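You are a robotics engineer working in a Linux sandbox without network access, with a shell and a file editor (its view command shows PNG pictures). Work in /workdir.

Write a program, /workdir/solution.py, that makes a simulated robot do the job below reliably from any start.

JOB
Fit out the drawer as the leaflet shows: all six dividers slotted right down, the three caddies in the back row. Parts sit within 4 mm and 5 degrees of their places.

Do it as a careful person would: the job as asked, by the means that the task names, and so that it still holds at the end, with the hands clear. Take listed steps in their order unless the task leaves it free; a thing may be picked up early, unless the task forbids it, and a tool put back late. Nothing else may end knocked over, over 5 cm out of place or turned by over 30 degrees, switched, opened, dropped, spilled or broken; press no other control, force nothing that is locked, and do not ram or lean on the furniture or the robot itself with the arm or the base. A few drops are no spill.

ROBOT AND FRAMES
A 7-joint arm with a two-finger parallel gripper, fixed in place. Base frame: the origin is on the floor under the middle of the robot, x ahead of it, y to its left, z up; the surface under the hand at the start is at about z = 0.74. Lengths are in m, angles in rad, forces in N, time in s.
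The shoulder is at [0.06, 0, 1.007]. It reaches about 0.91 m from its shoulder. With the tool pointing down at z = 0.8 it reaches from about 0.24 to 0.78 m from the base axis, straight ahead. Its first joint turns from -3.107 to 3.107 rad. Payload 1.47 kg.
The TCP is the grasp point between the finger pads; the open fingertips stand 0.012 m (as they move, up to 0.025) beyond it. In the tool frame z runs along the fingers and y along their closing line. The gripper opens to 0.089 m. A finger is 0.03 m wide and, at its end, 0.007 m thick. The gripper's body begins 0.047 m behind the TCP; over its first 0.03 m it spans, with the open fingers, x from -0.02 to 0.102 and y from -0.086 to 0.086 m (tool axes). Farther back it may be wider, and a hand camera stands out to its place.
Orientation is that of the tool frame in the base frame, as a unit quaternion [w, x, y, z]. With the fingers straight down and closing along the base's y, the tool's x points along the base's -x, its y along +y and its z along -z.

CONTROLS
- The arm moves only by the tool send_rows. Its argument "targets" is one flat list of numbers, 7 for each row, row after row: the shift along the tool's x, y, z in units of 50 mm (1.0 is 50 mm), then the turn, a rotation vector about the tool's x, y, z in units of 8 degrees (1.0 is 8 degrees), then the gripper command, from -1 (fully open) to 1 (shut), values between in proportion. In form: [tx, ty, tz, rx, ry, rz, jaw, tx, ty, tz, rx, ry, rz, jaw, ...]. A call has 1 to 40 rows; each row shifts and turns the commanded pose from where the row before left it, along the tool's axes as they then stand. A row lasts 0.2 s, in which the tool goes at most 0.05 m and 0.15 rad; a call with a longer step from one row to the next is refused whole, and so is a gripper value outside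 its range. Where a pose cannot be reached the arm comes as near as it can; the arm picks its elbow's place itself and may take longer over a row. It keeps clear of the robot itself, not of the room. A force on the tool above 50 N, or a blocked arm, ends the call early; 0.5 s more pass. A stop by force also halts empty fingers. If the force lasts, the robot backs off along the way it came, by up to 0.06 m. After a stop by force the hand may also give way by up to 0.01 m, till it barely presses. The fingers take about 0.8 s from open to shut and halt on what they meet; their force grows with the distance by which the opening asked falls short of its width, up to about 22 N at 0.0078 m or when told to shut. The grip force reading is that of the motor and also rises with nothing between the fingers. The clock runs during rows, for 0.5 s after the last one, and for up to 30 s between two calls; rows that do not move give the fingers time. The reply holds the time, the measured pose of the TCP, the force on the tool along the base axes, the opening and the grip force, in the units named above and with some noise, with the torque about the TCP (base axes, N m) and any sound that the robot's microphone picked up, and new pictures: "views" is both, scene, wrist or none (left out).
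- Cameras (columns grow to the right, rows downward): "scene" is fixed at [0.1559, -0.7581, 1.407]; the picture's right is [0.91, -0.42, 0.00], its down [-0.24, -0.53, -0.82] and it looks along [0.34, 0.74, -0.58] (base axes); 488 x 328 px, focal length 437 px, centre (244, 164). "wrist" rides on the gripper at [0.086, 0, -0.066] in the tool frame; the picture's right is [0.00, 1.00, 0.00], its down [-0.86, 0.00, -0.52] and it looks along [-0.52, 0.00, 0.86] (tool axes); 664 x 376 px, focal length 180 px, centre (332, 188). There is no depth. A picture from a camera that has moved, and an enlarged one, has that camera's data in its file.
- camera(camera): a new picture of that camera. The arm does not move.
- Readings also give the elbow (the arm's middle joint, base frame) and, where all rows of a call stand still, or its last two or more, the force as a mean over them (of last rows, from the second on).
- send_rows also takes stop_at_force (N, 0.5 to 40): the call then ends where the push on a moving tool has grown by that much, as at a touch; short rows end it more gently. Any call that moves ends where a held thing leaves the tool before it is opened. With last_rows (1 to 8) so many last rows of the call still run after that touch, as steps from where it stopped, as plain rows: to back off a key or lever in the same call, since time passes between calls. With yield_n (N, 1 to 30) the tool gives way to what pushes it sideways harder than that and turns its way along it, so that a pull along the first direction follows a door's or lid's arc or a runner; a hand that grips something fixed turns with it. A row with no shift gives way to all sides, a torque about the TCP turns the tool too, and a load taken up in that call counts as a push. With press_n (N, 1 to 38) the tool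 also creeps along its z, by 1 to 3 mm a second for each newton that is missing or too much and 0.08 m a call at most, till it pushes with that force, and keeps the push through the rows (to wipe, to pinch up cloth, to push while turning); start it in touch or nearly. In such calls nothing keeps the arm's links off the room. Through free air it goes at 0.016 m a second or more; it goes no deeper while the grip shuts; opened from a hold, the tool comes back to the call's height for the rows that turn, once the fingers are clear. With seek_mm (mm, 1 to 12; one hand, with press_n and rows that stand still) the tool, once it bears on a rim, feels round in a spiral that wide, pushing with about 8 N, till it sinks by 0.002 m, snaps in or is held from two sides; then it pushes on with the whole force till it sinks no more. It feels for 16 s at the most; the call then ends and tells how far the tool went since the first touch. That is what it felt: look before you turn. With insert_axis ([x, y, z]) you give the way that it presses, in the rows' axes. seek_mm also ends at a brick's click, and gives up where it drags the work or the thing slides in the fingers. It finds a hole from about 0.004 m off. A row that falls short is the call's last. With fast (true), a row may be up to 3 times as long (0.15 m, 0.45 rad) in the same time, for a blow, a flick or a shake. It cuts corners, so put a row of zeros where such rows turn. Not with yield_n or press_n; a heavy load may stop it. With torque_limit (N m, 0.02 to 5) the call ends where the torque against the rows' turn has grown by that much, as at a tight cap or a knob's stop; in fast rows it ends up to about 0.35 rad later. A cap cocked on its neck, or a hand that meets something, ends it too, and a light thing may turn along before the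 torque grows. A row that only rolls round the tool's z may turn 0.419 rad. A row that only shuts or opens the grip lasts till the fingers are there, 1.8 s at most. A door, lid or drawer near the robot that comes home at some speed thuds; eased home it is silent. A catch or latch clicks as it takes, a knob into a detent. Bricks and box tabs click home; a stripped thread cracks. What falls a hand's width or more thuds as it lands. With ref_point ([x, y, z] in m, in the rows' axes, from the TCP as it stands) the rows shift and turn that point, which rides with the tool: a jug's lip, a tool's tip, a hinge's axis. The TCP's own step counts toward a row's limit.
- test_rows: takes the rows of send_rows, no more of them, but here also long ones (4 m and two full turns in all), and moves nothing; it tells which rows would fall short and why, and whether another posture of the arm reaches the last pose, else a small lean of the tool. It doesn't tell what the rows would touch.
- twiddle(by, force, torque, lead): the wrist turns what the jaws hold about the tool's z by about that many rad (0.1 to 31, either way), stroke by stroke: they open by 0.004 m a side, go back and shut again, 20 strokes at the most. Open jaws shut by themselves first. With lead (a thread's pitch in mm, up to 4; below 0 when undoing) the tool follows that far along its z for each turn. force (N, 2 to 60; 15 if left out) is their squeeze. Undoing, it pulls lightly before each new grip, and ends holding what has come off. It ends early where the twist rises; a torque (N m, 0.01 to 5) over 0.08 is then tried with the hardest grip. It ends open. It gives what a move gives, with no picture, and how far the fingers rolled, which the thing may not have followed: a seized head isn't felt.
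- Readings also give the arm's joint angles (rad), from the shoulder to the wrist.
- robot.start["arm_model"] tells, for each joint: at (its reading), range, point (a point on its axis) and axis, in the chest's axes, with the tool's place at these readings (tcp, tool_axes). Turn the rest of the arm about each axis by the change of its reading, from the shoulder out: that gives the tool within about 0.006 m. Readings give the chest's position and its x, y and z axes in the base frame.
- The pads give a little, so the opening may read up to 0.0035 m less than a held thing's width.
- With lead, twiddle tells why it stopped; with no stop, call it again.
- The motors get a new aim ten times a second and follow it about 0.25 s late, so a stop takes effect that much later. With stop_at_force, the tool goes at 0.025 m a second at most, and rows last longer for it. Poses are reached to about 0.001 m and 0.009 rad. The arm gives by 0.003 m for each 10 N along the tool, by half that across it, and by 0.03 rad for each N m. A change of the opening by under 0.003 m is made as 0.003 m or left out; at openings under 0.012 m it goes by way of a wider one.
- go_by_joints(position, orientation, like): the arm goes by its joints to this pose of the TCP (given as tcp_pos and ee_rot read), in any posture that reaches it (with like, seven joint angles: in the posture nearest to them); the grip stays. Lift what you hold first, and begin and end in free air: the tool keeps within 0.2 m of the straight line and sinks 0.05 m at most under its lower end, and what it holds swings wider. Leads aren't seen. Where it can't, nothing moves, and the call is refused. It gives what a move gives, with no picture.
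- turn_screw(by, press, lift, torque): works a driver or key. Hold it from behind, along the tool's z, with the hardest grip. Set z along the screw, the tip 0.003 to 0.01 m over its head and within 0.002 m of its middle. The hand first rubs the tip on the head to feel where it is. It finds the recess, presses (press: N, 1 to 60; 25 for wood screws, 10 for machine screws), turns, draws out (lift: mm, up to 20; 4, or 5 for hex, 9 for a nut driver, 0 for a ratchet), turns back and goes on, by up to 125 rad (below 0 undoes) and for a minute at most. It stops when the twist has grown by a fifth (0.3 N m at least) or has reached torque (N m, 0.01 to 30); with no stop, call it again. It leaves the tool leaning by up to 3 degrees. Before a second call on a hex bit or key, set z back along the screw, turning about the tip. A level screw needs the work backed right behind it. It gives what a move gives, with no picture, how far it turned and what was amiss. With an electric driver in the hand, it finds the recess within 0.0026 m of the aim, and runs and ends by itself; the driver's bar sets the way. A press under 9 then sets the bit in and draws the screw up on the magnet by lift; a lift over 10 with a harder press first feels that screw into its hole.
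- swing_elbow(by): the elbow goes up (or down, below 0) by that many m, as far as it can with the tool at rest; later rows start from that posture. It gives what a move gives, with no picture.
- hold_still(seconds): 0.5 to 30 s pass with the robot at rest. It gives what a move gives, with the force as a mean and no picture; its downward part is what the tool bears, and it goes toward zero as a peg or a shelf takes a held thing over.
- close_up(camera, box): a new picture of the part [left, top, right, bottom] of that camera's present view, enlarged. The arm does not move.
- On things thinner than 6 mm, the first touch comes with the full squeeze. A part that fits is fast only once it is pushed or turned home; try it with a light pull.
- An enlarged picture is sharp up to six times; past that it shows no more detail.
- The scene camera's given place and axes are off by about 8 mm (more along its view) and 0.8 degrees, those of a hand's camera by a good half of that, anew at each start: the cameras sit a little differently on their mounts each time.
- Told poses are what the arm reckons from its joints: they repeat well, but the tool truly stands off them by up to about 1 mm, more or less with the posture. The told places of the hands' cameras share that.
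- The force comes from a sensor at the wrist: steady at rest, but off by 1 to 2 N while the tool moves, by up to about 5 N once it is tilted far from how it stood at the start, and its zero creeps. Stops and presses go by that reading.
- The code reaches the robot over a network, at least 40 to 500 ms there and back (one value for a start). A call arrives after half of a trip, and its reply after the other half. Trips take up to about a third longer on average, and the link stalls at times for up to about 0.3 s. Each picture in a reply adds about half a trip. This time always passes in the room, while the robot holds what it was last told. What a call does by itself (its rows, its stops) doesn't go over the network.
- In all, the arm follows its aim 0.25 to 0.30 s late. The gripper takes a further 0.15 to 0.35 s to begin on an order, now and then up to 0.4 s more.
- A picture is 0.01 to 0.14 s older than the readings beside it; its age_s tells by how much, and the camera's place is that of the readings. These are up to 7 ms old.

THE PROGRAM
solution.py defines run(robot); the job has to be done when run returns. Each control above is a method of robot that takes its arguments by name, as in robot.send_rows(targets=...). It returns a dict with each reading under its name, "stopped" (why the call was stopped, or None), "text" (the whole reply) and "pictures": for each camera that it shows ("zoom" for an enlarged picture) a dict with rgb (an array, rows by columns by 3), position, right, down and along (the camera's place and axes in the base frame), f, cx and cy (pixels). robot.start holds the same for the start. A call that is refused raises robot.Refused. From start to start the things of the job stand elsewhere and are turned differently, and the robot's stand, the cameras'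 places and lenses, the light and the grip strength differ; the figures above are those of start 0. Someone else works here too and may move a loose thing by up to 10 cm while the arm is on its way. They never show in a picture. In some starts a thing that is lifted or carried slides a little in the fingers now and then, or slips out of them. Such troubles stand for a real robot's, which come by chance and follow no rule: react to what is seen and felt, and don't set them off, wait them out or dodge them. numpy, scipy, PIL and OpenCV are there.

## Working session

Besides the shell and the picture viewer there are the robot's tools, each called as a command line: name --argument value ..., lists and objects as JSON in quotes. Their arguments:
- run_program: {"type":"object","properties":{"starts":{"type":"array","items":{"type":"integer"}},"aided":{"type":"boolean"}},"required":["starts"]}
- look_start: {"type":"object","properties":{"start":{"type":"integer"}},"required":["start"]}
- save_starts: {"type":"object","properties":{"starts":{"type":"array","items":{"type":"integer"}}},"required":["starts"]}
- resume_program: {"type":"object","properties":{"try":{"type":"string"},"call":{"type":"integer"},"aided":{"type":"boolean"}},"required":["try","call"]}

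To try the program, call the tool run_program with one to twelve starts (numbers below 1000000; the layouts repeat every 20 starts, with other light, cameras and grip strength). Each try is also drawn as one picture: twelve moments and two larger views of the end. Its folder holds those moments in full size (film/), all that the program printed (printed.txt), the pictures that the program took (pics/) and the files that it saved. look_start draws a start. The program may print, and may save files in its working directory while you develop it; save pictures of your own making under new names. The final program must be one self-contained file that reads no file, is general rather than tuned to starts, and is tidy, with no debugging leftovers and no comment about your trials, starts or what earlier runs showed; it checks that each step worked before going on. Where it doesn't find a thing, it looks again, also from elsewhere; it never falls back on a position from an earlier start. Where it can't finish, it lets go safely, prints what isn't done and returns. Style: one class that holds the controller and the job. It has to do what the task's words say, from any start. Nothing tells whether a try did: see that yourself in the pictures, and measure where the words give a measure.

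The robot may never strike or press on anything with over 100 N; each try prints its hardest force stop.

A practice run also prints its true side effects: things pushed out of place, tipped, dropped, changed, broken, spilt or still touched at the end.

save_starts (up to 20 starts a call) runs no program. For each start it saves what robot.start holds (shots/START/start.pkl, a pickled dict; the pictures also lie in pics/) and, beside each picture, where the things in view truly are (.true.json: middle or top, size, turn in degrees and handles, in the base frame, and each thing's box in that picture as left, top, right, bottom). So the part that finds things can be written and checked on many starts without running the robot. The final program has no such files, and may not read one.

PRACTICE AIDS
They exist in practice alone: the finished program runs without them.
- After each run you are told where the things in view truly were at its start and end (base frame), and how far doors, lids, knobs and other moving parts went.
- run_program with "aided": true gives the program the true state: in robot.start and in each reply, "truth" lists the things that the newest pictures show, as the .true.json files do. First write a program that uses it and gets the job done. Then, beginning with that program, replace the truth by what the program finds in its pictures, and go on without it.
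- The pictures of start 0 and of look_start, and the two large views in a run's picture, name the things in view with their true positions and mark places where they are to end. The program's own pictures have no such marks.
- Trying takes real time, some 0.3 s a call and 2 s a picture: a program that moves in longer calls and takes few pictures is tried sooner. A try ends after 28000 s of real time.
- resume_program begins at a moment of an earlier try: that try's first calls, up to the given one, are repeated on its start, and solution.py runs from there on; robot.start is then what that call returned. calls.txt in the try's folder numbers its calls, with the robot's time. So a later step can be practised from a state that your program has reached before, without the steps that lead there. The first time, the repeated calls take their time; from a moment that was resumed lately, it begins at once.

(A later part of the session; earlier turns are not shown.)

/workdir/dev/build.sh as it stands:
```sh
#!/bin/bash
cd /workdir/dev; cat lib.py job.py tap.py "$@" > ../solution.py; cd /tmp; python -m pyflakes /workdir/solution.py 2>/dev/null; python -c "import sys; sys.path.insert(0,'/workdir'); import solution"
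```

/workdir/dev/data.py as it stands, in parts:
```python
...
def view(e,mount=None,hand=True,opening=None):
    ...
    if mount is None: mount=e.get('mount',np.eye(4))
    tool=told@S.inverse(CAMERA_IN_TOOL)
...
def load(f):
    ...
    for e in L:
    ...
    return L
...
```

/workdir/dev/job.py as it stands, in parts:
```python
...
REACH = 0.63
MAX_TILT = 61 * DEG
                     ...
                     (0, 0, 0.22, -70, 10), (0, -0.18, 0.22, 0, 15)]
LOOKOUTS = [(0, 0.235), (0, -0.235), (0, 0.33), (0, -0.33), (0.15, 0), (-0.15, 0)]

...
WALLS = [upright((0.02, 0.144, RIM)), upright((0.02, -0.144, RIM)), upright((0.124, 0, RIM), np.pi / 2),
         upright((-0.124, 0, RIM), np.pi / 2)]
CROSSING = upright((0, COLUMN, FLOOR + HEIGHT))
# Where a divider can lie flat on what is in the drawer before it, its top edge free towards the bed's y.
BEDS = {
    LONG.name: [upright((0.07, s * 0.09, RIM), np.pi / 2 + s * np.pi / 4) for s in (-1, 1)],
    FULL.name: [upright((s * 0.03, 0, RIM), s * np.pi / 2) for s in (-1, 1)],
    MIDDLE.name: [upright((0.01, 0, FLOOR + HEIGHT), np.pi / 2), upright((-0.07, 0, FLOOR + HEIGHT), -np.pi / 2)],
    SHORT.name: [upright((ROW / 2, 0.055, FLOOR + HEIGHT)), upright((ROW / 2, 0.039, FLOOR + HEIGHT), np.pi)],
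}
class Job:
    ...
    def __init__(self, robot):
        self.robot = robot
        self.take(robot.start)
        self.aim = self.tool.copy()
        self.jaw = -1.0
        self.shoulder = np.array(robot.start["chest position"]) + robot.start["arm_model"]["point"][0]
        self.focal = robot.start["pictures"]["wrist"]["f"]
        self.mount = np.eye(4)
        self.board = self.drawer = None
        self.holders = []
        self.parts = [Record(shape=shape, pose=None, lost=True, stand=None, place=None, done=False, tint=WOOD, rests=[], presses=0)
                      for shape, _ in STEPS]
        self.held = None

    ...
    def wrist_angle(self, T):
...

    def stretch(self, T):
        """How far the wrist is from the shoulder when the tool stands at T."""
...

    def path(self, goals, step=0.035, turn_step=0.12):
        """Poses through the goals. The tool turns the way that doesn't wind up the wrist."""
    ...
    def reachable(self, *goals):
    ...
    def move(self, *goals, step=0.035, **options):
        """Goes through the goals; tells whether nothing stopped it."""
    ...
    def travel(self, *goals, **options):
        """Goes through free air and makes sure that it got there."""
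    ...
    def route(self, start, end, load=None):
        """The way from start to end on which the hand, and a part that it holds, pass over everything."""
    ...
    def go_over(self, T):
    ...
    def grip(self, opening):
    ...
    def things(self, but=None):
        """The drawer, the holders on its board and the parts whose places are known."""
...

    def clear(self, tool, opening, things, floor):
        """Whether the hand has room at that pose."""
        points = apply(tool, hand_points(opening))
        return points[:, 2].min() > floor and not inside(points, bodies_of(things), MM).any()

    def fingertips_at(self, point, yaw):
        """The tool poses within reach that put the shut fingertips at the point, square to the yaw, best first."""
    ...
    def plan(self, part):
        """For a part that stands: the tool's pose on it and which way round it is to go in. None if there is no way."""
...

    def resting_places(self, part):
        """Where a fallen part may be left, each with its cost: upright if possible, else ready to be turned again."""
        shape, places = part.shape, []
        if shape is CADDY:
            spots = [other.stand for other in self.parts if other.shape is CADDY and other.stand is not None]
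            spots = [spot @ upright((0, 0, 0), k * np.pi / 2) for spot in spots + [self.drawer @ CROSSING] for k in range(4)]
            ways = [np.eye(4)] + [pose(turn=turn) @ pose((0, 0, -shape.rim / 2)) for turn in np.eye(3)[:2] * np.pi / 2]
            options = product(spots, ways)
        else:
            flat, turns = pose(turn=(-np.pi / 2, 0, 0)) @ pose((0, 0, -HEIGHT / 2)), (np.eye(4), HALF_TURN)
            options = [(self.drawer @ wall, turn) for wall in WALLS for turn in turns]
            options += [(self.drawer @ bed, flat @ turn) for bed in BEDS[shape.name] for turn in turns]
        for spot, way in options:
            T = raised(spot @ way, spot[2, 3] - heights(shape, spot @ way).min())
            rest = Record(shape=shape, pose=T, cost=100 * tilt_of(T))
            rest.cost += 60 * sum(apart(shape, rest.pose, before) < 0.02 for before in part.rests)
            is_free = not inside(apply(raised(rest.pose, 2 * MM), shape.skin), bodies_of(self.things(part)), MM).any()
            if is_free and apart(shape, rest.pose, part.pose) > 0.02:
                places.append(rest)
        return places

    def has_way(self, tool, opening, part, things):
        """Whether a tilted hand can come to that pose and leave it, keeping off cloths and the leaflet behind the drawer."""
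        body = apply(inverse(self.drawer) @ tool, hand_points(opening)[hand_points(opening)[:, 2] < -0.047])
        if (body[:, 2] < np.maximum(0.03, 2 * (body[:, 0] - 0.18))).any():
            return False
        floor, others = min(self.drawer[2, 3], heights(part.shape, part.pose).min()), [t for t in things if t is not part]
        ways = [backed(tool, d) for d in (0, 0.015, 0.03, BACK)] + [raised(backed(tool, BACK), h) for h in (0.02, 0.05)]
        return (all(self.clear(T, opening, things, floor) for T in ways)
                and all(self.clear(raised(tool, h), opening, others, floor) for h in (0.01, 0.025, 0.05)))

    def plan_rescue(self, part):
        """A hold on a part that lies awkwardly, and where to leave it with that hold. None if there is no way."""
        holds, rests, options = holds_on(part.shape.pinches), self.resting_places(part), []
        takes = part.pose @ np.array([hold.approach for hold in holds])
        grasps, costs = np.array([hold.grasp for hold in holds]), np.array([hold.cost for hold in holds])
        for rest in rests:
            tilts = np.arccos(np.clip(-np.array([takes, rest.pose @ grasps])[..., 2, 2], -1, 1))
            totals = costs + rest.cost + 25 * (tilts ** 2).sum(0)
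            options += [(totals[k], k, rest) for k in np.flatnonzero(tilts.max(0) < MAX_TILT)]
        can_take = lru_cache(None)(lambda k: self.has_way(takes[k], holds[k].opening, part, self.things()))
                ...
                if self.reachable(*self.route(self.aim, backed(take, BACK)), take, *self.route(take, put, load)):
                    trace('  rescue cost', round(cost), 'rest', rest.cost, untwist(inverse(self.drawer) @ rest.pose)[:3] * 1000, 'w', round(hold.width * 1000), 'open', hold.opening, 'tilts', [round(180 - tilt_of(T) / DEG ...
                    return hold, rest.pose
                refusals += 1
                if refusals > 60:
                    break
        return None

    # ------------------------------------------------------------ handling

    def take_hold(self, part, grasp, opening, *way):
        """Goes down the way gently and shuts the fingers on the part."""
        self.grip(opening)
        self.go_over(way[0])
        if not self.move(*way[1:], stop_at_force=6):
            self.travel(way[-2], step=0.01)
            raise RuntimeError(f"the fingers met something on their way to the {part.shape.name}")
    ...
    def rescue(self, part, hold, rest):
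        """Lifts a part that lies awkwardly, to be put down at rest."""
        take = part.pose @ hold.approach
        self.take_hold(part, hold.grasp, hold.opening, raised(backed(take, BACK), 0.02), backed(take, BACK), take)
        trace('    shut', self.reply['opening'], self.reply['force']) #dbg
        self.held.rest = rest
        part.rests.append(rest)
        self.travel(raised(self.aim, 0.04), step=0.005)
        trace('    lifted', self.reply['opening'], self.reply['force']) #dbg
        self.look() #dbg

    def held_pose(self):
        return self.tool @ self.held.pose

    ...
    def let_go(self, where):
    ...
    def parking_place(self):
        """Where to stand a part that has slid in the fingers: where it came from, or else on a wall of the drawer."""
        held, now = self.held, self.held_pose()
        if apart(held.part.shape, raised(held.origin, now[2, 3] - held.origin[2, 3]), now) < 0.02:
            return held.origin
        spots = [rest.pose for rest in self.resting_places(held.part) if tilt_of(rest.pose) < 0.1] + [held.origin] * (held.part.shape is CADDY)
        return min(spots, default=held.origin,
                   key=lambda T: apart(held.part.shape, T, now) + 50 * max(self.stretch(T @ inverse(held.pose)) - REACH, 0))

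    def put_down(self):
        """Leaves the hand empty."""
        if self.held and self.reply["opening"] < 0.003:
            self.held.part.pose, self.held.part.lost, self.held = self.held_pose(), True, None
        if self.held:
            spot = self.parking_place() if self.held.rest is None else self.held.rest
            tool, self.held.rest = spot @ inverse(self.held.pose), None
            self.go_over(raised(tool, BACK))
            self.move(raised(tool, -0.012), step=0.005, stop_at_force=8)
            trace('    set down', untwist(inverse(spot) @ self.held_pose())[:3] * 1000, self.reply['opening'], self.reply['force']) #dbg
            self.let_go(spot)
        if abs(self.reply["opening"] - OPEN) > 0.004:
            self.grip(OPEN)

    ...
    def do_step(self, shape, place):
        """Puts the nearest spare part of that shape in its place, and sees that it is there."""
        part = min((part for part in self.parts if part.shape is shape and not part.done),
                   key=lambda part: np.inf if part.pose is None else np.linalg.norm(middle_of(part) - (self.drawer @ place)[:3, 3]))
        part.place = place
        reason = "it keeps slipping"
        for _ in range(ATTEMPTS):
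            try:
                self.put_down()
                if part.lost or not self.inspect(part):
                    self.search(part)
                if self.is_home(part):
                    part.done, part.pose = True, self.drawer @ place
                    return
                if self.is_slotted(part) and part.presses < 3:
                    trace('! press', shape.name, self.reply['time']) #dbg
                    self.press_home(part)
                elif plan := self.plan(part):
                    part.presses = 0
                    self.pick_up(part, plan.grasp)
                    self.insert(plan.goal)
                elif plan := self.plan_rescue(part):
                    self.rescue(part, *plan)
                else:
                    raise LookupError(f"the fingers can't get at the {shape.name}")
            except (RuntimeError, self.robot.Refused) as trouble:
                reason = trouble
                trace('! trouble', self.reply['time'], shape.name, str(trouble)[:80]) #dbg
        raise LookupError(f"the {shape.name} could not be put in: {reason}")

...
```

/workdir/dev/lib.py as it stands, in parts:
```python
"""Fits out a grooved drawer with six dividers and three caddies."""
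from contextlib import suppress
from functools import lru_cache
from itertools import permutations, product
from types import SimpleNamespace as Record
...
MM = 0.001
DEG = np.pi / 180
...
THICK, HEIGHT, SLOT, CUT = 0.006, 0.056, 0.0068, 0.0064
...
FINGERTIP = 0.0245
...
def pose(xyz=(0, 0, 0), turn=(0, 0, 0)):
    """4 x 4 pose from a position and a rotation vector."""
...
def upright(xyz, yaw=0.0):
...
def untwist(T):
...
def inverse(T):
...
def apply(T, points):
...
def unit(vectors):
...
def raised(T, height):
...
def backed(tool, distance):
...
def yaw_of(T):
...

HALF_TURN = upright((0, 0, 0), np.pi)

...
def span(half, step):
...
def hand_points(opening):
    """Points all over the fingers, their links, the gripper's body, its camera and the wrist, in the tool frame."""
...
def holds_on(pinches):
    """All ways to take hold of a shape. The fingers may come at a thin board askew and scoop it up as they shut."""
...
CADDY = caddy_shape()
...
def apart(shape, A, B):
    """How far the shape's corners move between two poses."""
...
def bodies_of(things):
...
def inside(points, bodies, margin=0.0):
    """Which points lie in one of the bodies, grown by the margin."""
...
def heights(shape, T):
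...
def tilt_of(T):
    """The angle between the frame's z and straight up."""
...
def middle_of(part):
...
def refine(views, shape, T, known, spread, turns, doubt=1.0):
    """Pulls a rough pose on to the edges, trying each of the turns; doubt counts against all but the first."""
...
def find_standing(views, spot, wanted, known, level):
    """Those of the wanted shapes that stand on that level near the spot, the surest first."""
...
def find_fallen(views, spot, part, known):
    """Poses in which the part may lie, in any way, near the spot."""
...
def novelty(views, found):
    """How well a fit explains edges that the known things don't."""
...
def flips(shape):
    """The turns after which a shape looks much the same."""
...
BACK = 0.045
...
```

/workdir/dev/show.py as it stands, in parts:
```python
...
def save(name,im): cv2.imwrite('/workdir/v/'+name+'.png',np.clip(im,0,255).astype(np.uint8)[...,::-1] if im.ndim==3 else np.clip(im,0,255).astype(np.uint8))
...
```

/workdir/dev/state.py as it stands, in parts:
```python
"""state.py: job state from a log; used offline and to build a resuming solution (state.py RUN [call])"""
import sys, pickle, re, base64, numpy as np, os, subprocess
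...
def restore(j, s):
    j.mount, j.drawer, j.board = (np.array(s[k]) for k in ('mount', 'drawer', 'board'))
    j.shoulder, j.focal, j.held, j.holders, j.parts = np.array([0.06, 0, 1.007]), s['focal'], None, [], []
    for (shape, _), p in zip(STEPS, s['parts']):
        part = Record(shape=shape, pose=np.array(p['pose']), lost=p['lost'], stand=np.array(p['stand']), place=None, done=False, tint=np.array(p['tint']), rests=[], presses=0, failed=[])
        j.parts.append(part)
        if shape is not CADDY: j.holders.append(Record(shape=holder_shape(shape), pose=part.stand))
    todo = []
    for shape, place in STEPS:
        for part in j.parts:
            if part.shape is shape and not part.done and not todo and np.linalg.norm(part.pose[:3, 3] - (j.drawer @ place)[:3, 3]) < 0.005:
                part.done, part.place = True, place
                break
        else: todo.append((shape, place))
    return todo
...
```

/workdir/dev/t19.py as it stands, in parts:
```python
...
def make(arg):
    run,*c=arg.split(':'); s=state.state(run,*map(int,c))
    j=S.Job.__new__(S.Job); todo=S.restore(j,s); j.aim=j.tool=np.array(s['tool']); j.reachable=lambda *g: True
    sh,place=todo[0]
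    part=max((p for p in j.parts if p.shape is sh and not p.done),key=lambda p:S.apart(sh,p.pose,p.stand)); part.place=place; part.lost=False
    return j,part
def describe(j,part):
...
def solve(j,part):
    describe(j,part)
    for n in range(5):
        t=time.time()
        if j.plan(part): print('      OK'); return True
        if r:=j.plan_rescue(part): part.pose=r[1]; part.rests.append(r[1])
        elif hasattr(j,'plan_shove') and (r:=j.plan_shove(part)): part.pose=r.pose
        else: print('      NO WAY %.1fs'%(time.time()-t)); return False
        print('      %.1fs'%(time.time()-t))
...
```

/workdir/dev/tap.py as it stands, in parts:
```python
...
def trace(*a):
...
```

```bash
cd /workdir/dev; python - <<'E'
s=open('t19.py').read()
s=s.replace('''    part=max((p for p in j.parts if p.shape is sh and not p.done),key=lambda p:S.apart(sh,p.pose,p.stand)); part.place=place; part.lost=False
''','''    part=max((p for p in j.parts if p.shape is sh and not p.done),key=lambda p:S.apart(sh,p.pose,p.stand)+p.lost); part.place=place
    if part.lost:
        cache=f'/workdir/dev/cache_{arg}.npy'
        if not os.path.exists(cache):
            import data
            L=[e for e in data.load(run) if e['call']<=s['call']]; V=[data.view(e) for e in L if 'views_round' in e['tag']][-3:]; spot=L[-1]['note'][1]; known=j.things()
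            found=[f for lv in (0,S.FLOOR,-S.BOARD) for f in S.find_standing(V,spot,[sh],known,j.drawer[2,3]+lv)]+S.find_fallen(V,spot,part,known)
            T=max(found,key=lambda f:S.novelty(V,f)).pose
            np.save(cache,S.refine([data.view(e) for e in L[-2:]],sh,T,known,S.FREE,S.flips(sh),doubt=.8).pose)
        part.pose=np.load(cache); part.lost=False
''')
open('t19.py','w').write(s)
E
python t19.py 023_start22 023_start27 026_start21 029_start21 022_start7 022_start8
```

```text
023_start22 short divider mid [ -82. -160.   27.] x [ 1. -0.  0.] z [-0.    0.28  0.96] r 0.51
      NO WAY 2.5s
023_start27 caddy mid [ -78. -326.   27.] x [ 0.01 -0.    1.  ] z [ 0.44 -0.9  -0.  ] r 0.68
      NO WAY 0.3s
026_start21 full-width divider mid [ -6. 176.  18.] x [ 1. -0.  0.] z [-0.   -0.84 -0.54] r 0.57
      NO WAY 0.5s
029_start21 short divider mid [ -81. -163.   28.] x [ 0.99 -0.15  0.  ] z [-0.  0.  1.] r 0.55
      NO WAY 3.3s
022_start7 long divider mid [ -9. 170.  28.] x [-1. -0.  0.] z [0. 0. 1.] r 0.60
      NO WAY 5.5s
022_start8 short divider mid [-89.  95.  45.] x [-0.7   0.35  0.62] z [ 0.26  0.94 -0.23] r 0.42
      NO WAY 0.7s
```

```bash
cd /workdir/dev; cat > t20.py <<'E'
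from t19 import *
from collections import Counter
for a in sys.argv[1:]:
    j,part=make(a); describe(j,part); C=Counter(); good=[]
    for h in S.holds_on(part.shape.pinches):
        T=part.pose@h.approach; tilt=np.arccos(-T[2,2])
        if tilt>S.MAX_TILT: continue
        why=('far ' if j.stretch(T)>S.REACH else '')
        body=S.apply(S.inverse(j.drawer)@T,S.hand_points(h.opening)[S.hand_points(h.opening)[:,2]<-0.047])
        if (body[:,2]<np.maximum(0.03,2*(body[:,0]-0.18))).any(): why+='body '
        P=S.apply(T,S.hand_points(h.opening))
        if P[:,2].min()<min(j.drawer[2,3],S.heights(part.shape,part.pose).min()): why+='floor '
        why+=' '.join(sorted({('self' if t is part else t.shape.name) for t in j.things() if S.inside(P,S.bodies_of([t]),S.MM).any()}))
        if not why and not j.has_way(T,h.opening,part,j.things()): why='way'
        C[(round(h.width*1000),why)]+=1
        if not why: good.append((round(h.width*1000),round(tilt/S.DEG),h.grasp[:3,2].round(2).tolist()))
    print(C.most_common(14)); print(len(good),good[:12])
E
python t20.py 023_start27 026_start21 022_start7
```

```text
caddy mid [ -78. -326.   27.] x [ 0.01 -0.    1.  ] z [ 0.44 -0.9  -0.  ] r 0.68
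[((6, 'self'), 187), ((6, 'far '), 142), ((86, ''), 91), ((6, 'far body floor '), 80), ((6, 'body floor self'), 79), ((6, 'body floor holder self'), 68), ((6, 'far body floor self'), 59), ((6, 'body self'), 58), ((6, ''), 54), ((86, 'far '), 54), ((6, 'far self'), 44), ((6, 'far body '), 38), ((6, 'floor self'), 25), ((6, 'far body self'), 21)]
145 [(6, 33, [-0.97, -0.0, -0.26]), (6, 33, [-0.97, -0.0, -0.26]), (6, 30, [-1.0, 0.0, 0.0]), (6, 15, [-1.0, 0.0, 0.0]), (6, 0, [-1.0, 0.0, 0.0]), (6, 15, [-1.0, 0.0, 0.0]), (6, 45, [-1.0, 0.0, 0.0]), (6, 30, [-1.0, 0.0, 0.0]), (6, 15, [-1.0, 0.0, 0.0]), (6, 0, [-1.0, 0.0, 0.0]), (6, 15, [-1.0, 0.0, 0.0]), (6, 45, [-1.0, 0.0, 0.0])]
full-width divider mid [ -6. 176.  18.] x [ 1. -0.  0.] z [-0.   -0.84 -0.54] r 0.57
[((6, ''), 546), ((56, 'body floor drawer'), 503), ((6, 'body '), 216), ((6, 'far body '), 146), ((6, 'self'), 136), ((6, 'body floor '), 131), ((6, 'holder'), 126), ((6, 'far body floor drawer'), 107), ((6, 'body holder'), 106), ((6, 'body floor drawer'), 93), ((56, 'far body floor drawer'), 87), ((6, 'floor '), 86), ((6, 'floor drawer'), 86), ((56, 'floor drawer'), 85)]
546 [(6, 30, [0.71, 0.0, 0.71]), (6, 30, [0.71, 0.0, 0.71]), (6, 22, [0.5, 0.0, 0.87]), (6, 35, [0.5, 0.0, 0.87]), (6, 46, [0.97, 0.0, 0.26]), (6, 38, [0.87, 0.0, 0.5]), (6, 30, [0.71, 0.0, 0.71]), (6, 46, [0.97, 0.0, 0.26]), (6, 38, [0.87, 0.0, 0.5]), (6, 41, [0.71, 0.0, 0.71]), (6, 30, [0.71, 0.0, 0.71]), (6, 35, [0.5, 0.0, 0.87])]
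long divider mid [ -9. 170.  28.] x [-1. -0.  0.] z [0. 0. 1.] r 0.60
[((6, 'drawer full-width divider'), 2184), ((6, 'body drawer full-width divider'), 404), ((6, 'drawer full-width divider self'), 369), ((6, 'far drawer full-width divider'), 328), ((6, 'far body drawer full-width divider'), 295), ((6, 'body drawer full-width divider self'), 217), ((6, 'body floor drawer full-width divider self'), 216), ((6, 'far body drawer full-width divider self'), 140), ((6, 'far body floor drawer full-width divider self'), 135), ((6, 'far drawer full-width divider self'), 97), ((6, 'body floor drawer full-width divider holder self'), 94), ((6, 'body floor drawer full-width divider'), 72), ((6, 'far body floor drawer full-width divider'), 64), ((6, 'far body floor drawer full-width divider holder self'), 52)]
0 []
```

```bash
cd /workdir/dev; python - <<'E'
j=open('job.py').read()
def rep(s,a,b):
    assert s.count(a)==1,(s.count(a),a); return s.replace(a,b)
a=j.index("    def resting_places"); b=j.index("    # ------------------------------------------------------------ handling")
j=j[:a]+'''    def resting_places(self, part):
        """Where a fallen part may be left: upright if possible, else lying ready to be turned again."""
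        shape, places = part.shape, []
        if shape is CADDY:
            spots = [other.stand for other in self.parts if other.shape is CADDY and other.stand is not None]
            spots = [spot @ upright((0, 0, 0), k * np.pi / 2) for spot in spots + [self.drawer @ CROSSING] for k in range(4)]
            sides = [pose(turn=(0, turn, 0)) @ pose((0, 0, -shape.rim / 2)) for turn in (-np.pi / 2, np.pi / 2)]
            options = product(spots, [np.eye(4)] + sides, (0,))
        else:
            flat, turns = pose(turn=(-np.pi / 2, 0, 0)) @ pose((0, 0, -HEIGHT / 2)), (np.eye(4), HALF_TURN)
            options = [(self.drawer @ wall, turn, 0) for wall in WALLS for turn in turns]
            options += product(self.drawer @ BEDS[shape.name], flat @ turns, (0, 35 * DEG))
        for spot, way, slope in options:
            ends, begins = (raised(T, spot[2, 3] - heights(shape, T).min()) for T in (spot @ way, spot @ pose(turn=(-slope, 0, 0)) @ way))
            is_free = not inside(apply(raised(ends, 2 * MM), shape.skin), bodies_of(self.things(part)), MM).any()
            if is_free and apart(shape, ends, part.pose) > 0.02:
                places.append(Record(shape=shape, pose=begins, settled=ends, is_upright=tilt_of(ends) < 0.1))
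        return places

    def has_way(self, tool, opening, width, part):
        """Whether a tilted hand can come to that pose, shut to the width and leave, keeping off cloths and the leaflet."""
        body = apply(inverse(self.drawer) @ tool, hand_points(opening)[hand_points(opening)[:, 2] < -0.047])
        if (body[:, 2] < np.maximum(0.03, 2 * (body[:, 0] - 0.18))).any():
            return False
        floor, others = min(self.board[2, 3], heights(part.shape, part.pose).min()), self.things(part)
        ways = [backed(tool, d) for d in (0, 0.015, 0.03, BACK)] + [raised(backed(tool, BACK), h) for h in (0.02, 0.05)]
        return (all(self.clear(T, opening, others + [part], floor) for T in ways)
                and all(self.clear(tool, round(gap, 3), others, floor) for gap in np.arange(width, opening, 0.015))
                and all(self.clear(raised(tool, h), opening, others, floor) for h in (0.01, 0.025, 0.05)))

    @contextmanager
    def supposing(self, part, T):
        """Lets plans be made as if the part stood at T."""
        actual, part.pose = part.pose, T
        yield
        part.pose = actual

    def rescues(self, part, upright_only=False):
        """Holds on a part that lies awkwardly, each with a place to leave it from which the job can go on; best first."""
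        holds, options = holds_on(part.shape.pinches), []
        takes = part.pose @ np.array([hold.approach for hold in holds])
        grasps, costs = np.array([hold.grasp for hold in holds]), np.array([hold.cost for hold in holds])
        costs += [30 * np.sum([resembles(take, before) for before in part.tried]) for take in takes]
        rests = [rest for rest in self.resting_places(part) if rest.is_upright or not upright_only]
        for n, rest in enumerate(rests):
            tilts = np.arccos(np.clip(-np.array([takes, rest.pose @ grasps])[..., 2, 2], -1, 1))
            totals = costs + 100 * tilt_of(rest.pose) + 25 * (tilts ** 2).sum(0)
            options += [(totals[k], k, n) for k in np.flatnonzero(tilts.max(0) < MAX_TILT)]

        @lru_cache(None)
        def can_take(k):
            return self.stretch(takes[k]) < REACH and self.has_way(takes[k], holds[k].opening, holds[k].width, part)

        @lru_cache(None)
        def leads_on(n):
            with self.supposing(part, rests[n].settled):
                return bool(self.plan(part) if rests[n].is_upright else next(self.rescues(part, True), None))

        for cost, k, n in sorted(options):
            hold, put = holds[k], rests[n].pose @ holds[k].grasp
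            if can_take(k) and self.stretch(put) < REACH and leads_on(n):
                with self.supposing(part, rests[n].pose):
                    can_put = self.has_way(put, round(hold.width + 0.012, 3), hold.width, part)
                if can_put:
                    self.cost = cost #dbg
                    yield hold, rests[n]

    def plan_rescue(self, part):
        """The best of the rescues that the arm can follow, or None."""
        for hold, rest in islice(self.rescues(part), 60):
            take, put, load = part.pose @ hold.approach, rest.pose @ hold.grasp, Record(part=part, pose=inverse(hold.grasp))
            if self.reachable(*self.route(self.aim, backed(take, BACK)), take, *self.route(take, put, load)):
                trace('  rescue cost', round(self.cost), 'rest tilt', round(tilt_of(rest.pose) / DEG), untwist(inverse(self.drawer) @ rest.pose)[:3] * 1000, 'w', round(hold.width * 1000), 'open', hold.opening, 'tilts', [round(180 - tilt_of(T) / DEG) for T in (take, put)], 'tcp', hold.grasp[:3, 3] * 1000, 'z', hold.grasp[:3, 2]) #dbg
                return hold, rest
        return None

    def pusher(self, part, shift):
        """The tool pose from which the shut fingers can push the part by the shift, or None."""
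        frame = upright(middle_of(part), np.arctan2(shift[1], shift[0]))
        rear = apply(inverse(frame) @ part.pose, part.shape.points)[:, 0].min() - 0.02
        low, others, options = heights(part.shape, part.pose).min(), self.things(part), []
        for aside, height in product(span(0.024, 0.002), (0.003, 0.009, 0.015, 0.022, 0.03, 0.04)):
            point = np.r_[apply(frame, np.array((rear, aside, 0)))[:2], low + height]
            for tool in self.fingertips_at(point, yaw_of(frame)):
                points = apply(pose(0.015 * unit(shift)) @ tool, hand_points(0))
                touch = apply(inverse(frame), points[inside(points, bodies_of([part]))])
                if len(touch) > 3:
                    cost = np.hypot(touch[:, 1].mean(), touch[:, 2].mean() + 0.01) + 0.05 * tool[2, 2]
                    options.append((cost + 0.003 * self.wrist_angle(tool) ** 2 - 0.002 * np.log(len(touch)), tool))
        for margin, (_, tool) in product((2.5 * MM, MM), sorted(options, key=lambda option: option[0])):
            ways = [pose(k * shift + 0.005 * unit(shift)) @ tool for k in np.linspace(0, 1, 9)]
            if (not any(resembles(tool, before) for before in part.tried) and self.has_way(tool, 0, 0, part)
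                    and all(self.clear(T, 0, others, low, margin) and self.stretch(T) < REACH for T in ways)):
                return tool
        return None

    def plan_shove(self, part):
        """For a part that the fingers can't get round: the shortest push to where they can, or None."""
        ways = [sign * self.board[:3, axis] for axis in (0, 1) for sign in (1, -1)]
        points, others = apply(part.pose, part.shape.points), bodies_of(self.things(part))
        blocked = inside(points, others, -1.5 * MM).sum()
        for distance in np.arange(0.01, 0.22, 0.02):
            ways = [way for way in ways if inside(points + distance * way, others, -1.5 * MM).sum() <= blocked]
            for way in ways:
                moved = pose((distance + 0.01) * way) @ part.pose
                with self.supposing(part, pose(distance * way) @ part.pose):
                    is_safe = (np.abs(apply(inverse(self.board), middle_of(part))[:2]) < WORK_AREA).all()
                    helps = is_safe and (self.plan(part) or next(self.rescues(part), None))
                if helps and (tool := self.pusher(part, (distance + 0.01) * way)) is not None:
                    trace('  shove', self.board[:3, :3].T @ way, round(distance, 2), 'tip', apply(inverse(self.drawer) @ tool, np.array((0, 0, FINGERTIP))) * 1000, 'y', self.board[:3, :3].T @ tool[:3, 1], 'lean', round(180 - tilt_of(tool) / DEG)) #dbg
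                    return Record(tool=tool, shift=(distance + 0.015) * way, pose=moved)
        return None

'''+j[b:]
j=rep(j,'''    def clear(self, tool, opening, things, floor):''','''    def clear(self, tool, opening, things, floor, margin=MM):''')
j=rep(j,"not inside(points, bodies_of(things), MM).any()\n","not inside(points, bodies_of(things), margin).any()\n")
j=rep(j,'''        take = part.pose @ hold.approach
        self.take_hold(''','''        take = part.pose @ hold.approach
        part.tried.append(take)
        self.take_hold(''')
j=rep(j,"        part.rests.append(rest)\n","")
j=rep(j,'''    def held_pose(self):''','''    def shove(self, part, plan):
        """Pushes a part along with the shut fingers, as far as planned or till it meets something."""
        part.tried.append(plan.tool)
        self.grip(0)
        self.go_over(raised(backed(plan.tool, BACK), 0.02))
        if self.move(backed(plan.tool, BACK), plan.tool, stop_at_force=5):
            self.move(pose(plan.shift) @ plan.tool, step=0.004, stop_at_force=5)
            part.pose = pose((self.tool - plan.tool)[:3, 3] * (1, 1, 0) - 0.005 * unit(plan.shift)) @ part.pose
            self.move(pose(-0.004 * unit(plan.shift)) @ self.aim)
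        self.travel(backed(self.aim, BACK), step=0.015)

    def held_pose(self):''')
j=rep(j,"if tilt_of(rest.pose) < 0.1] +","if rest.is_upright] +")
j=rep(j,'''            spot = self.parking_place() if self.held.rest is None else self.held.rest
            tool, self.held.rest = spot @ inverse(self.held.pose), None
''','''            rest, self.held.rest = self.held.rest, None
            spot = rest.pose if rest else self.parking_place()
            tool = spot @ inverse(self.held.pose)
''')
j=rep(j,"            self.let_go(spot)\n","            self.let_go(rest.settled if rest else spot)\n")
j=rep(j,'''                    self.rescue(part, *plan)
''','''                    self.rescue(part, *plan)
                elif plan := self.plan_shove(part):
                    self.shove(part, plan)
''')
j=rep(j,"rests=[], presses=0","tried=[], presses=0")
j=rep(j,"BEDS = {","BEDS = {")
j=rep(j,"LOOKOUTS =","WORK_AREA = (0.16, 0.33)\nLOOKOUTS =")
open('job.py','w').write(j)
l=open('lib.py').read()
l=rep(l,"from contextlib import suppress","from contextlib import contextmanager, suppress")
l=rep(l,"from itertools import permutations","from itertools import islice, permutations")
l=rep(l,'''HALF_TURN = upright''','''def resembles(a, b):
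    """Whether two tool poses are much the same."""
    return np.linalg.norm((a - b)[:3, 3]) < 0.03 and a[:3, 2] @ b[:3, 2] > 0.9


HALF_TURN = upright''')
open('lib.py','w').write(l)
s=open('state.py').read().replace("rests=[], presses=0, failed=[]","tried=[], presses=0"); open('state.py','w').write(s)
s=open('t19.py').read().replace("part.pose=r[1]; part.rests.append(r[1])","part.pose=r[1].settled"); open('t19.py','w').write(s)
E
./build.sh; python t19.py 023_start22 023_start27 026_start21 029_start21 022_start7 022_start8 022_start11 022_start5
```

```text
023_start22 short divider mid [ -82. -160.   27.] x [ 1. -0.  0.] z [-0.    0.28  0.96] r 0.51
        shove [-1. -0. -0.] 0.03 tip [ -12.84 -176.47   21.66] y [-0. -1. -0.] lean 0
      12.7s
        rescue cost 17 rest tilt 0 [ 20. 144.  66.] w 6 open 0.014 tilts [16, 0] tcp [-54.    0.   46.5] z [ 0.  0. -1.]
      0.4s
      OK
023_start27 caddy mid [ -78. -326.   27.] x [ 0.01 -0.    1.  ] z [ 0.44 -0.9  -0.  ] r 0.68
        rescue cost 140 rest tilt 90 [ -12.37 -261.68   27.75] w 6 open 0.014 tilts [0, 0] tcp [ 8.5   0.   61.65] z [-1.  0.  0.]
      0.6s
        rescue cost 59 rest tilt 0 [ 0.   47.   62.12] w 6 open 0.035 tilts [41, 60] tcp [ 9.77  0.   73.25] z [-0.87 -0.   -0.5 ]
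      0.1s
      OK
026_start21 full-width divider mid [ -6. 176.  18.] x [ 1. -0.  0.] z [-0.   -0.84 -0.54] r 0.57
        rescue cost 264 rest tilt 125 [-52.91  -0.   100.58] w 6 open 0.02 tilts [43, 55] tcp [ 0.   0.  -2.5] z [0. 0. 1.]
      0.7s
        rescue cost 43 rest tilt 0 [ 20.   144.    66.18] w 6 open 0.05 tilts [45, 15] tcp [ 2.46  0.   46.82] z [ 0.26  0.   -0.97]
      0.1s
      OK
029_start21 short divider mid [ -81. -163.   28.] x [ 0.99 -0.15  0.  ] z [-0.  0.  1.] r 0.55
        shove [-1. -0.  0.] 0.03 tip [ -12.5  -173.5    21.96] y [-0. -1. -0.] lean 0
      17.0s
        rescue cost 15 rest tilt 0 [ 20.   144.    66.09] w 6 open 0.014 tilts [0, 0] tcp [-54.    0.   46.5] z [ 0.  0. -1.]
      0.4s
      OK
022_start7 long divider mid [ -9. 170.  28.] x [-1. -0.  0.] z [0. 0. 1.] r 0.60
        shove [ 1. -0.  0.] 0.05 tip [-150.02  167.86   40.05] y [-0. -1.  0.] lean 0
      40.6s
        rescue cost 31 rest tilt 0 [-124.      0.     66.04] w 6 open 0.014 tilts [15, 15] tcp [-110.46    0.     46.82] z [-0.26 -0.   -0.97]
      0.8s
      OK
022_start8 short divider mid [-89.  95.  45.] x [-0.7   0.35  0.62] z [ 0.26  0.94 -0.23] r 0.42
      NO WAY 8.3s
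022_start11 long divider mid [ -9. 172.  26.] x [-1.  0. -0.] z [0.   0.41 0.91] r 0.58
        shove [ 1.  0. -0.] 0.03 tip [-150.54  166.06   39.17] y [-0. -1. -0.] lean 0
      24.1s
        rescue cost 74 rest tilt 0 [ 20.   144.    66.24] w 6 open 0.035 tilts [6, 0] tcp [-126.     0.    46.5] z [ 0.  0. -1.]
      2.7s
      OK
022_start5 full-width divider mid [ 20. 162.  27.] x [-1.   -0.01  0.  ] z [-0.    0.31 -0.95] r 0.46
        rescue cost 295 rest tilt 125 [-52.93   0.   100.61] w 6 open 0.014 tilts [18, 55] tcp [-144.     0.     9.5] z [0. 0. 1.]
      2.4s
        rescue cost 37 rest tilt 0 [ 20.   144.    66.02] w 6 open 0.035 tilts [60, 0] tcp [ 0.   0.  46.5] z [ 0.  0. -1.]
      0.1s
      OK
```

```bash
cd /workdir; ls; ls dev; wc -l dev/lib.py dev/job.py dev/tap.py; cat dev/build.sh
```

```text
dev
pics
runs
shots
solution.py
start0
trace.txt
v
addtint.py
build.sh
cache_022_start5.npy
cache_022_start7.npy
cache_022_start8.npy
cache_023_start22.npy
cache_023_start27.npy
cache_026_start21.npy
cache_029_start21.npy
core.py
data.py
drop1.py
drop2.py
dropposes.pkl
drops.pkl
exp1.py
exp2.py
exp3.py
exp4.py
exp5.py
fit1.py
fit2.pkl
fit2.py
fit3.pkl
fit3.py
fit4.py
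fitcaddy.py
geo.py
grip.py
job.py
job_v1.py
job_v2.py
lib.py
lib_v1.py
lib_v2.py
mkdrops.py
o1.py
pics.py
port.py
port2.py
port3.py
proto.py
show.py
state.py
t1.py
t10.py
t11.py
t12.py
t13.py
t14.py
t15.py
t16.py
t17.py
t18.py
t19.py
t2.py
t20.py
t3.py
t4.py
t5.py
t6.py
t7.py
t8.py
t9.py
tap.py
  757 dev/lib.py
  720 dev/job.py
   51 dev/tap.py
 1528 total
#!/bin/bash
cd /workdir/dev; cat lib.py job.py tap.py "$@" > ../solution.py; cd /tmp; python -m pyflakes /workdir/solution.py 2>/dev/null; python -c "import sys; sys.path.insert(0,'/workdir'); import solution"
```

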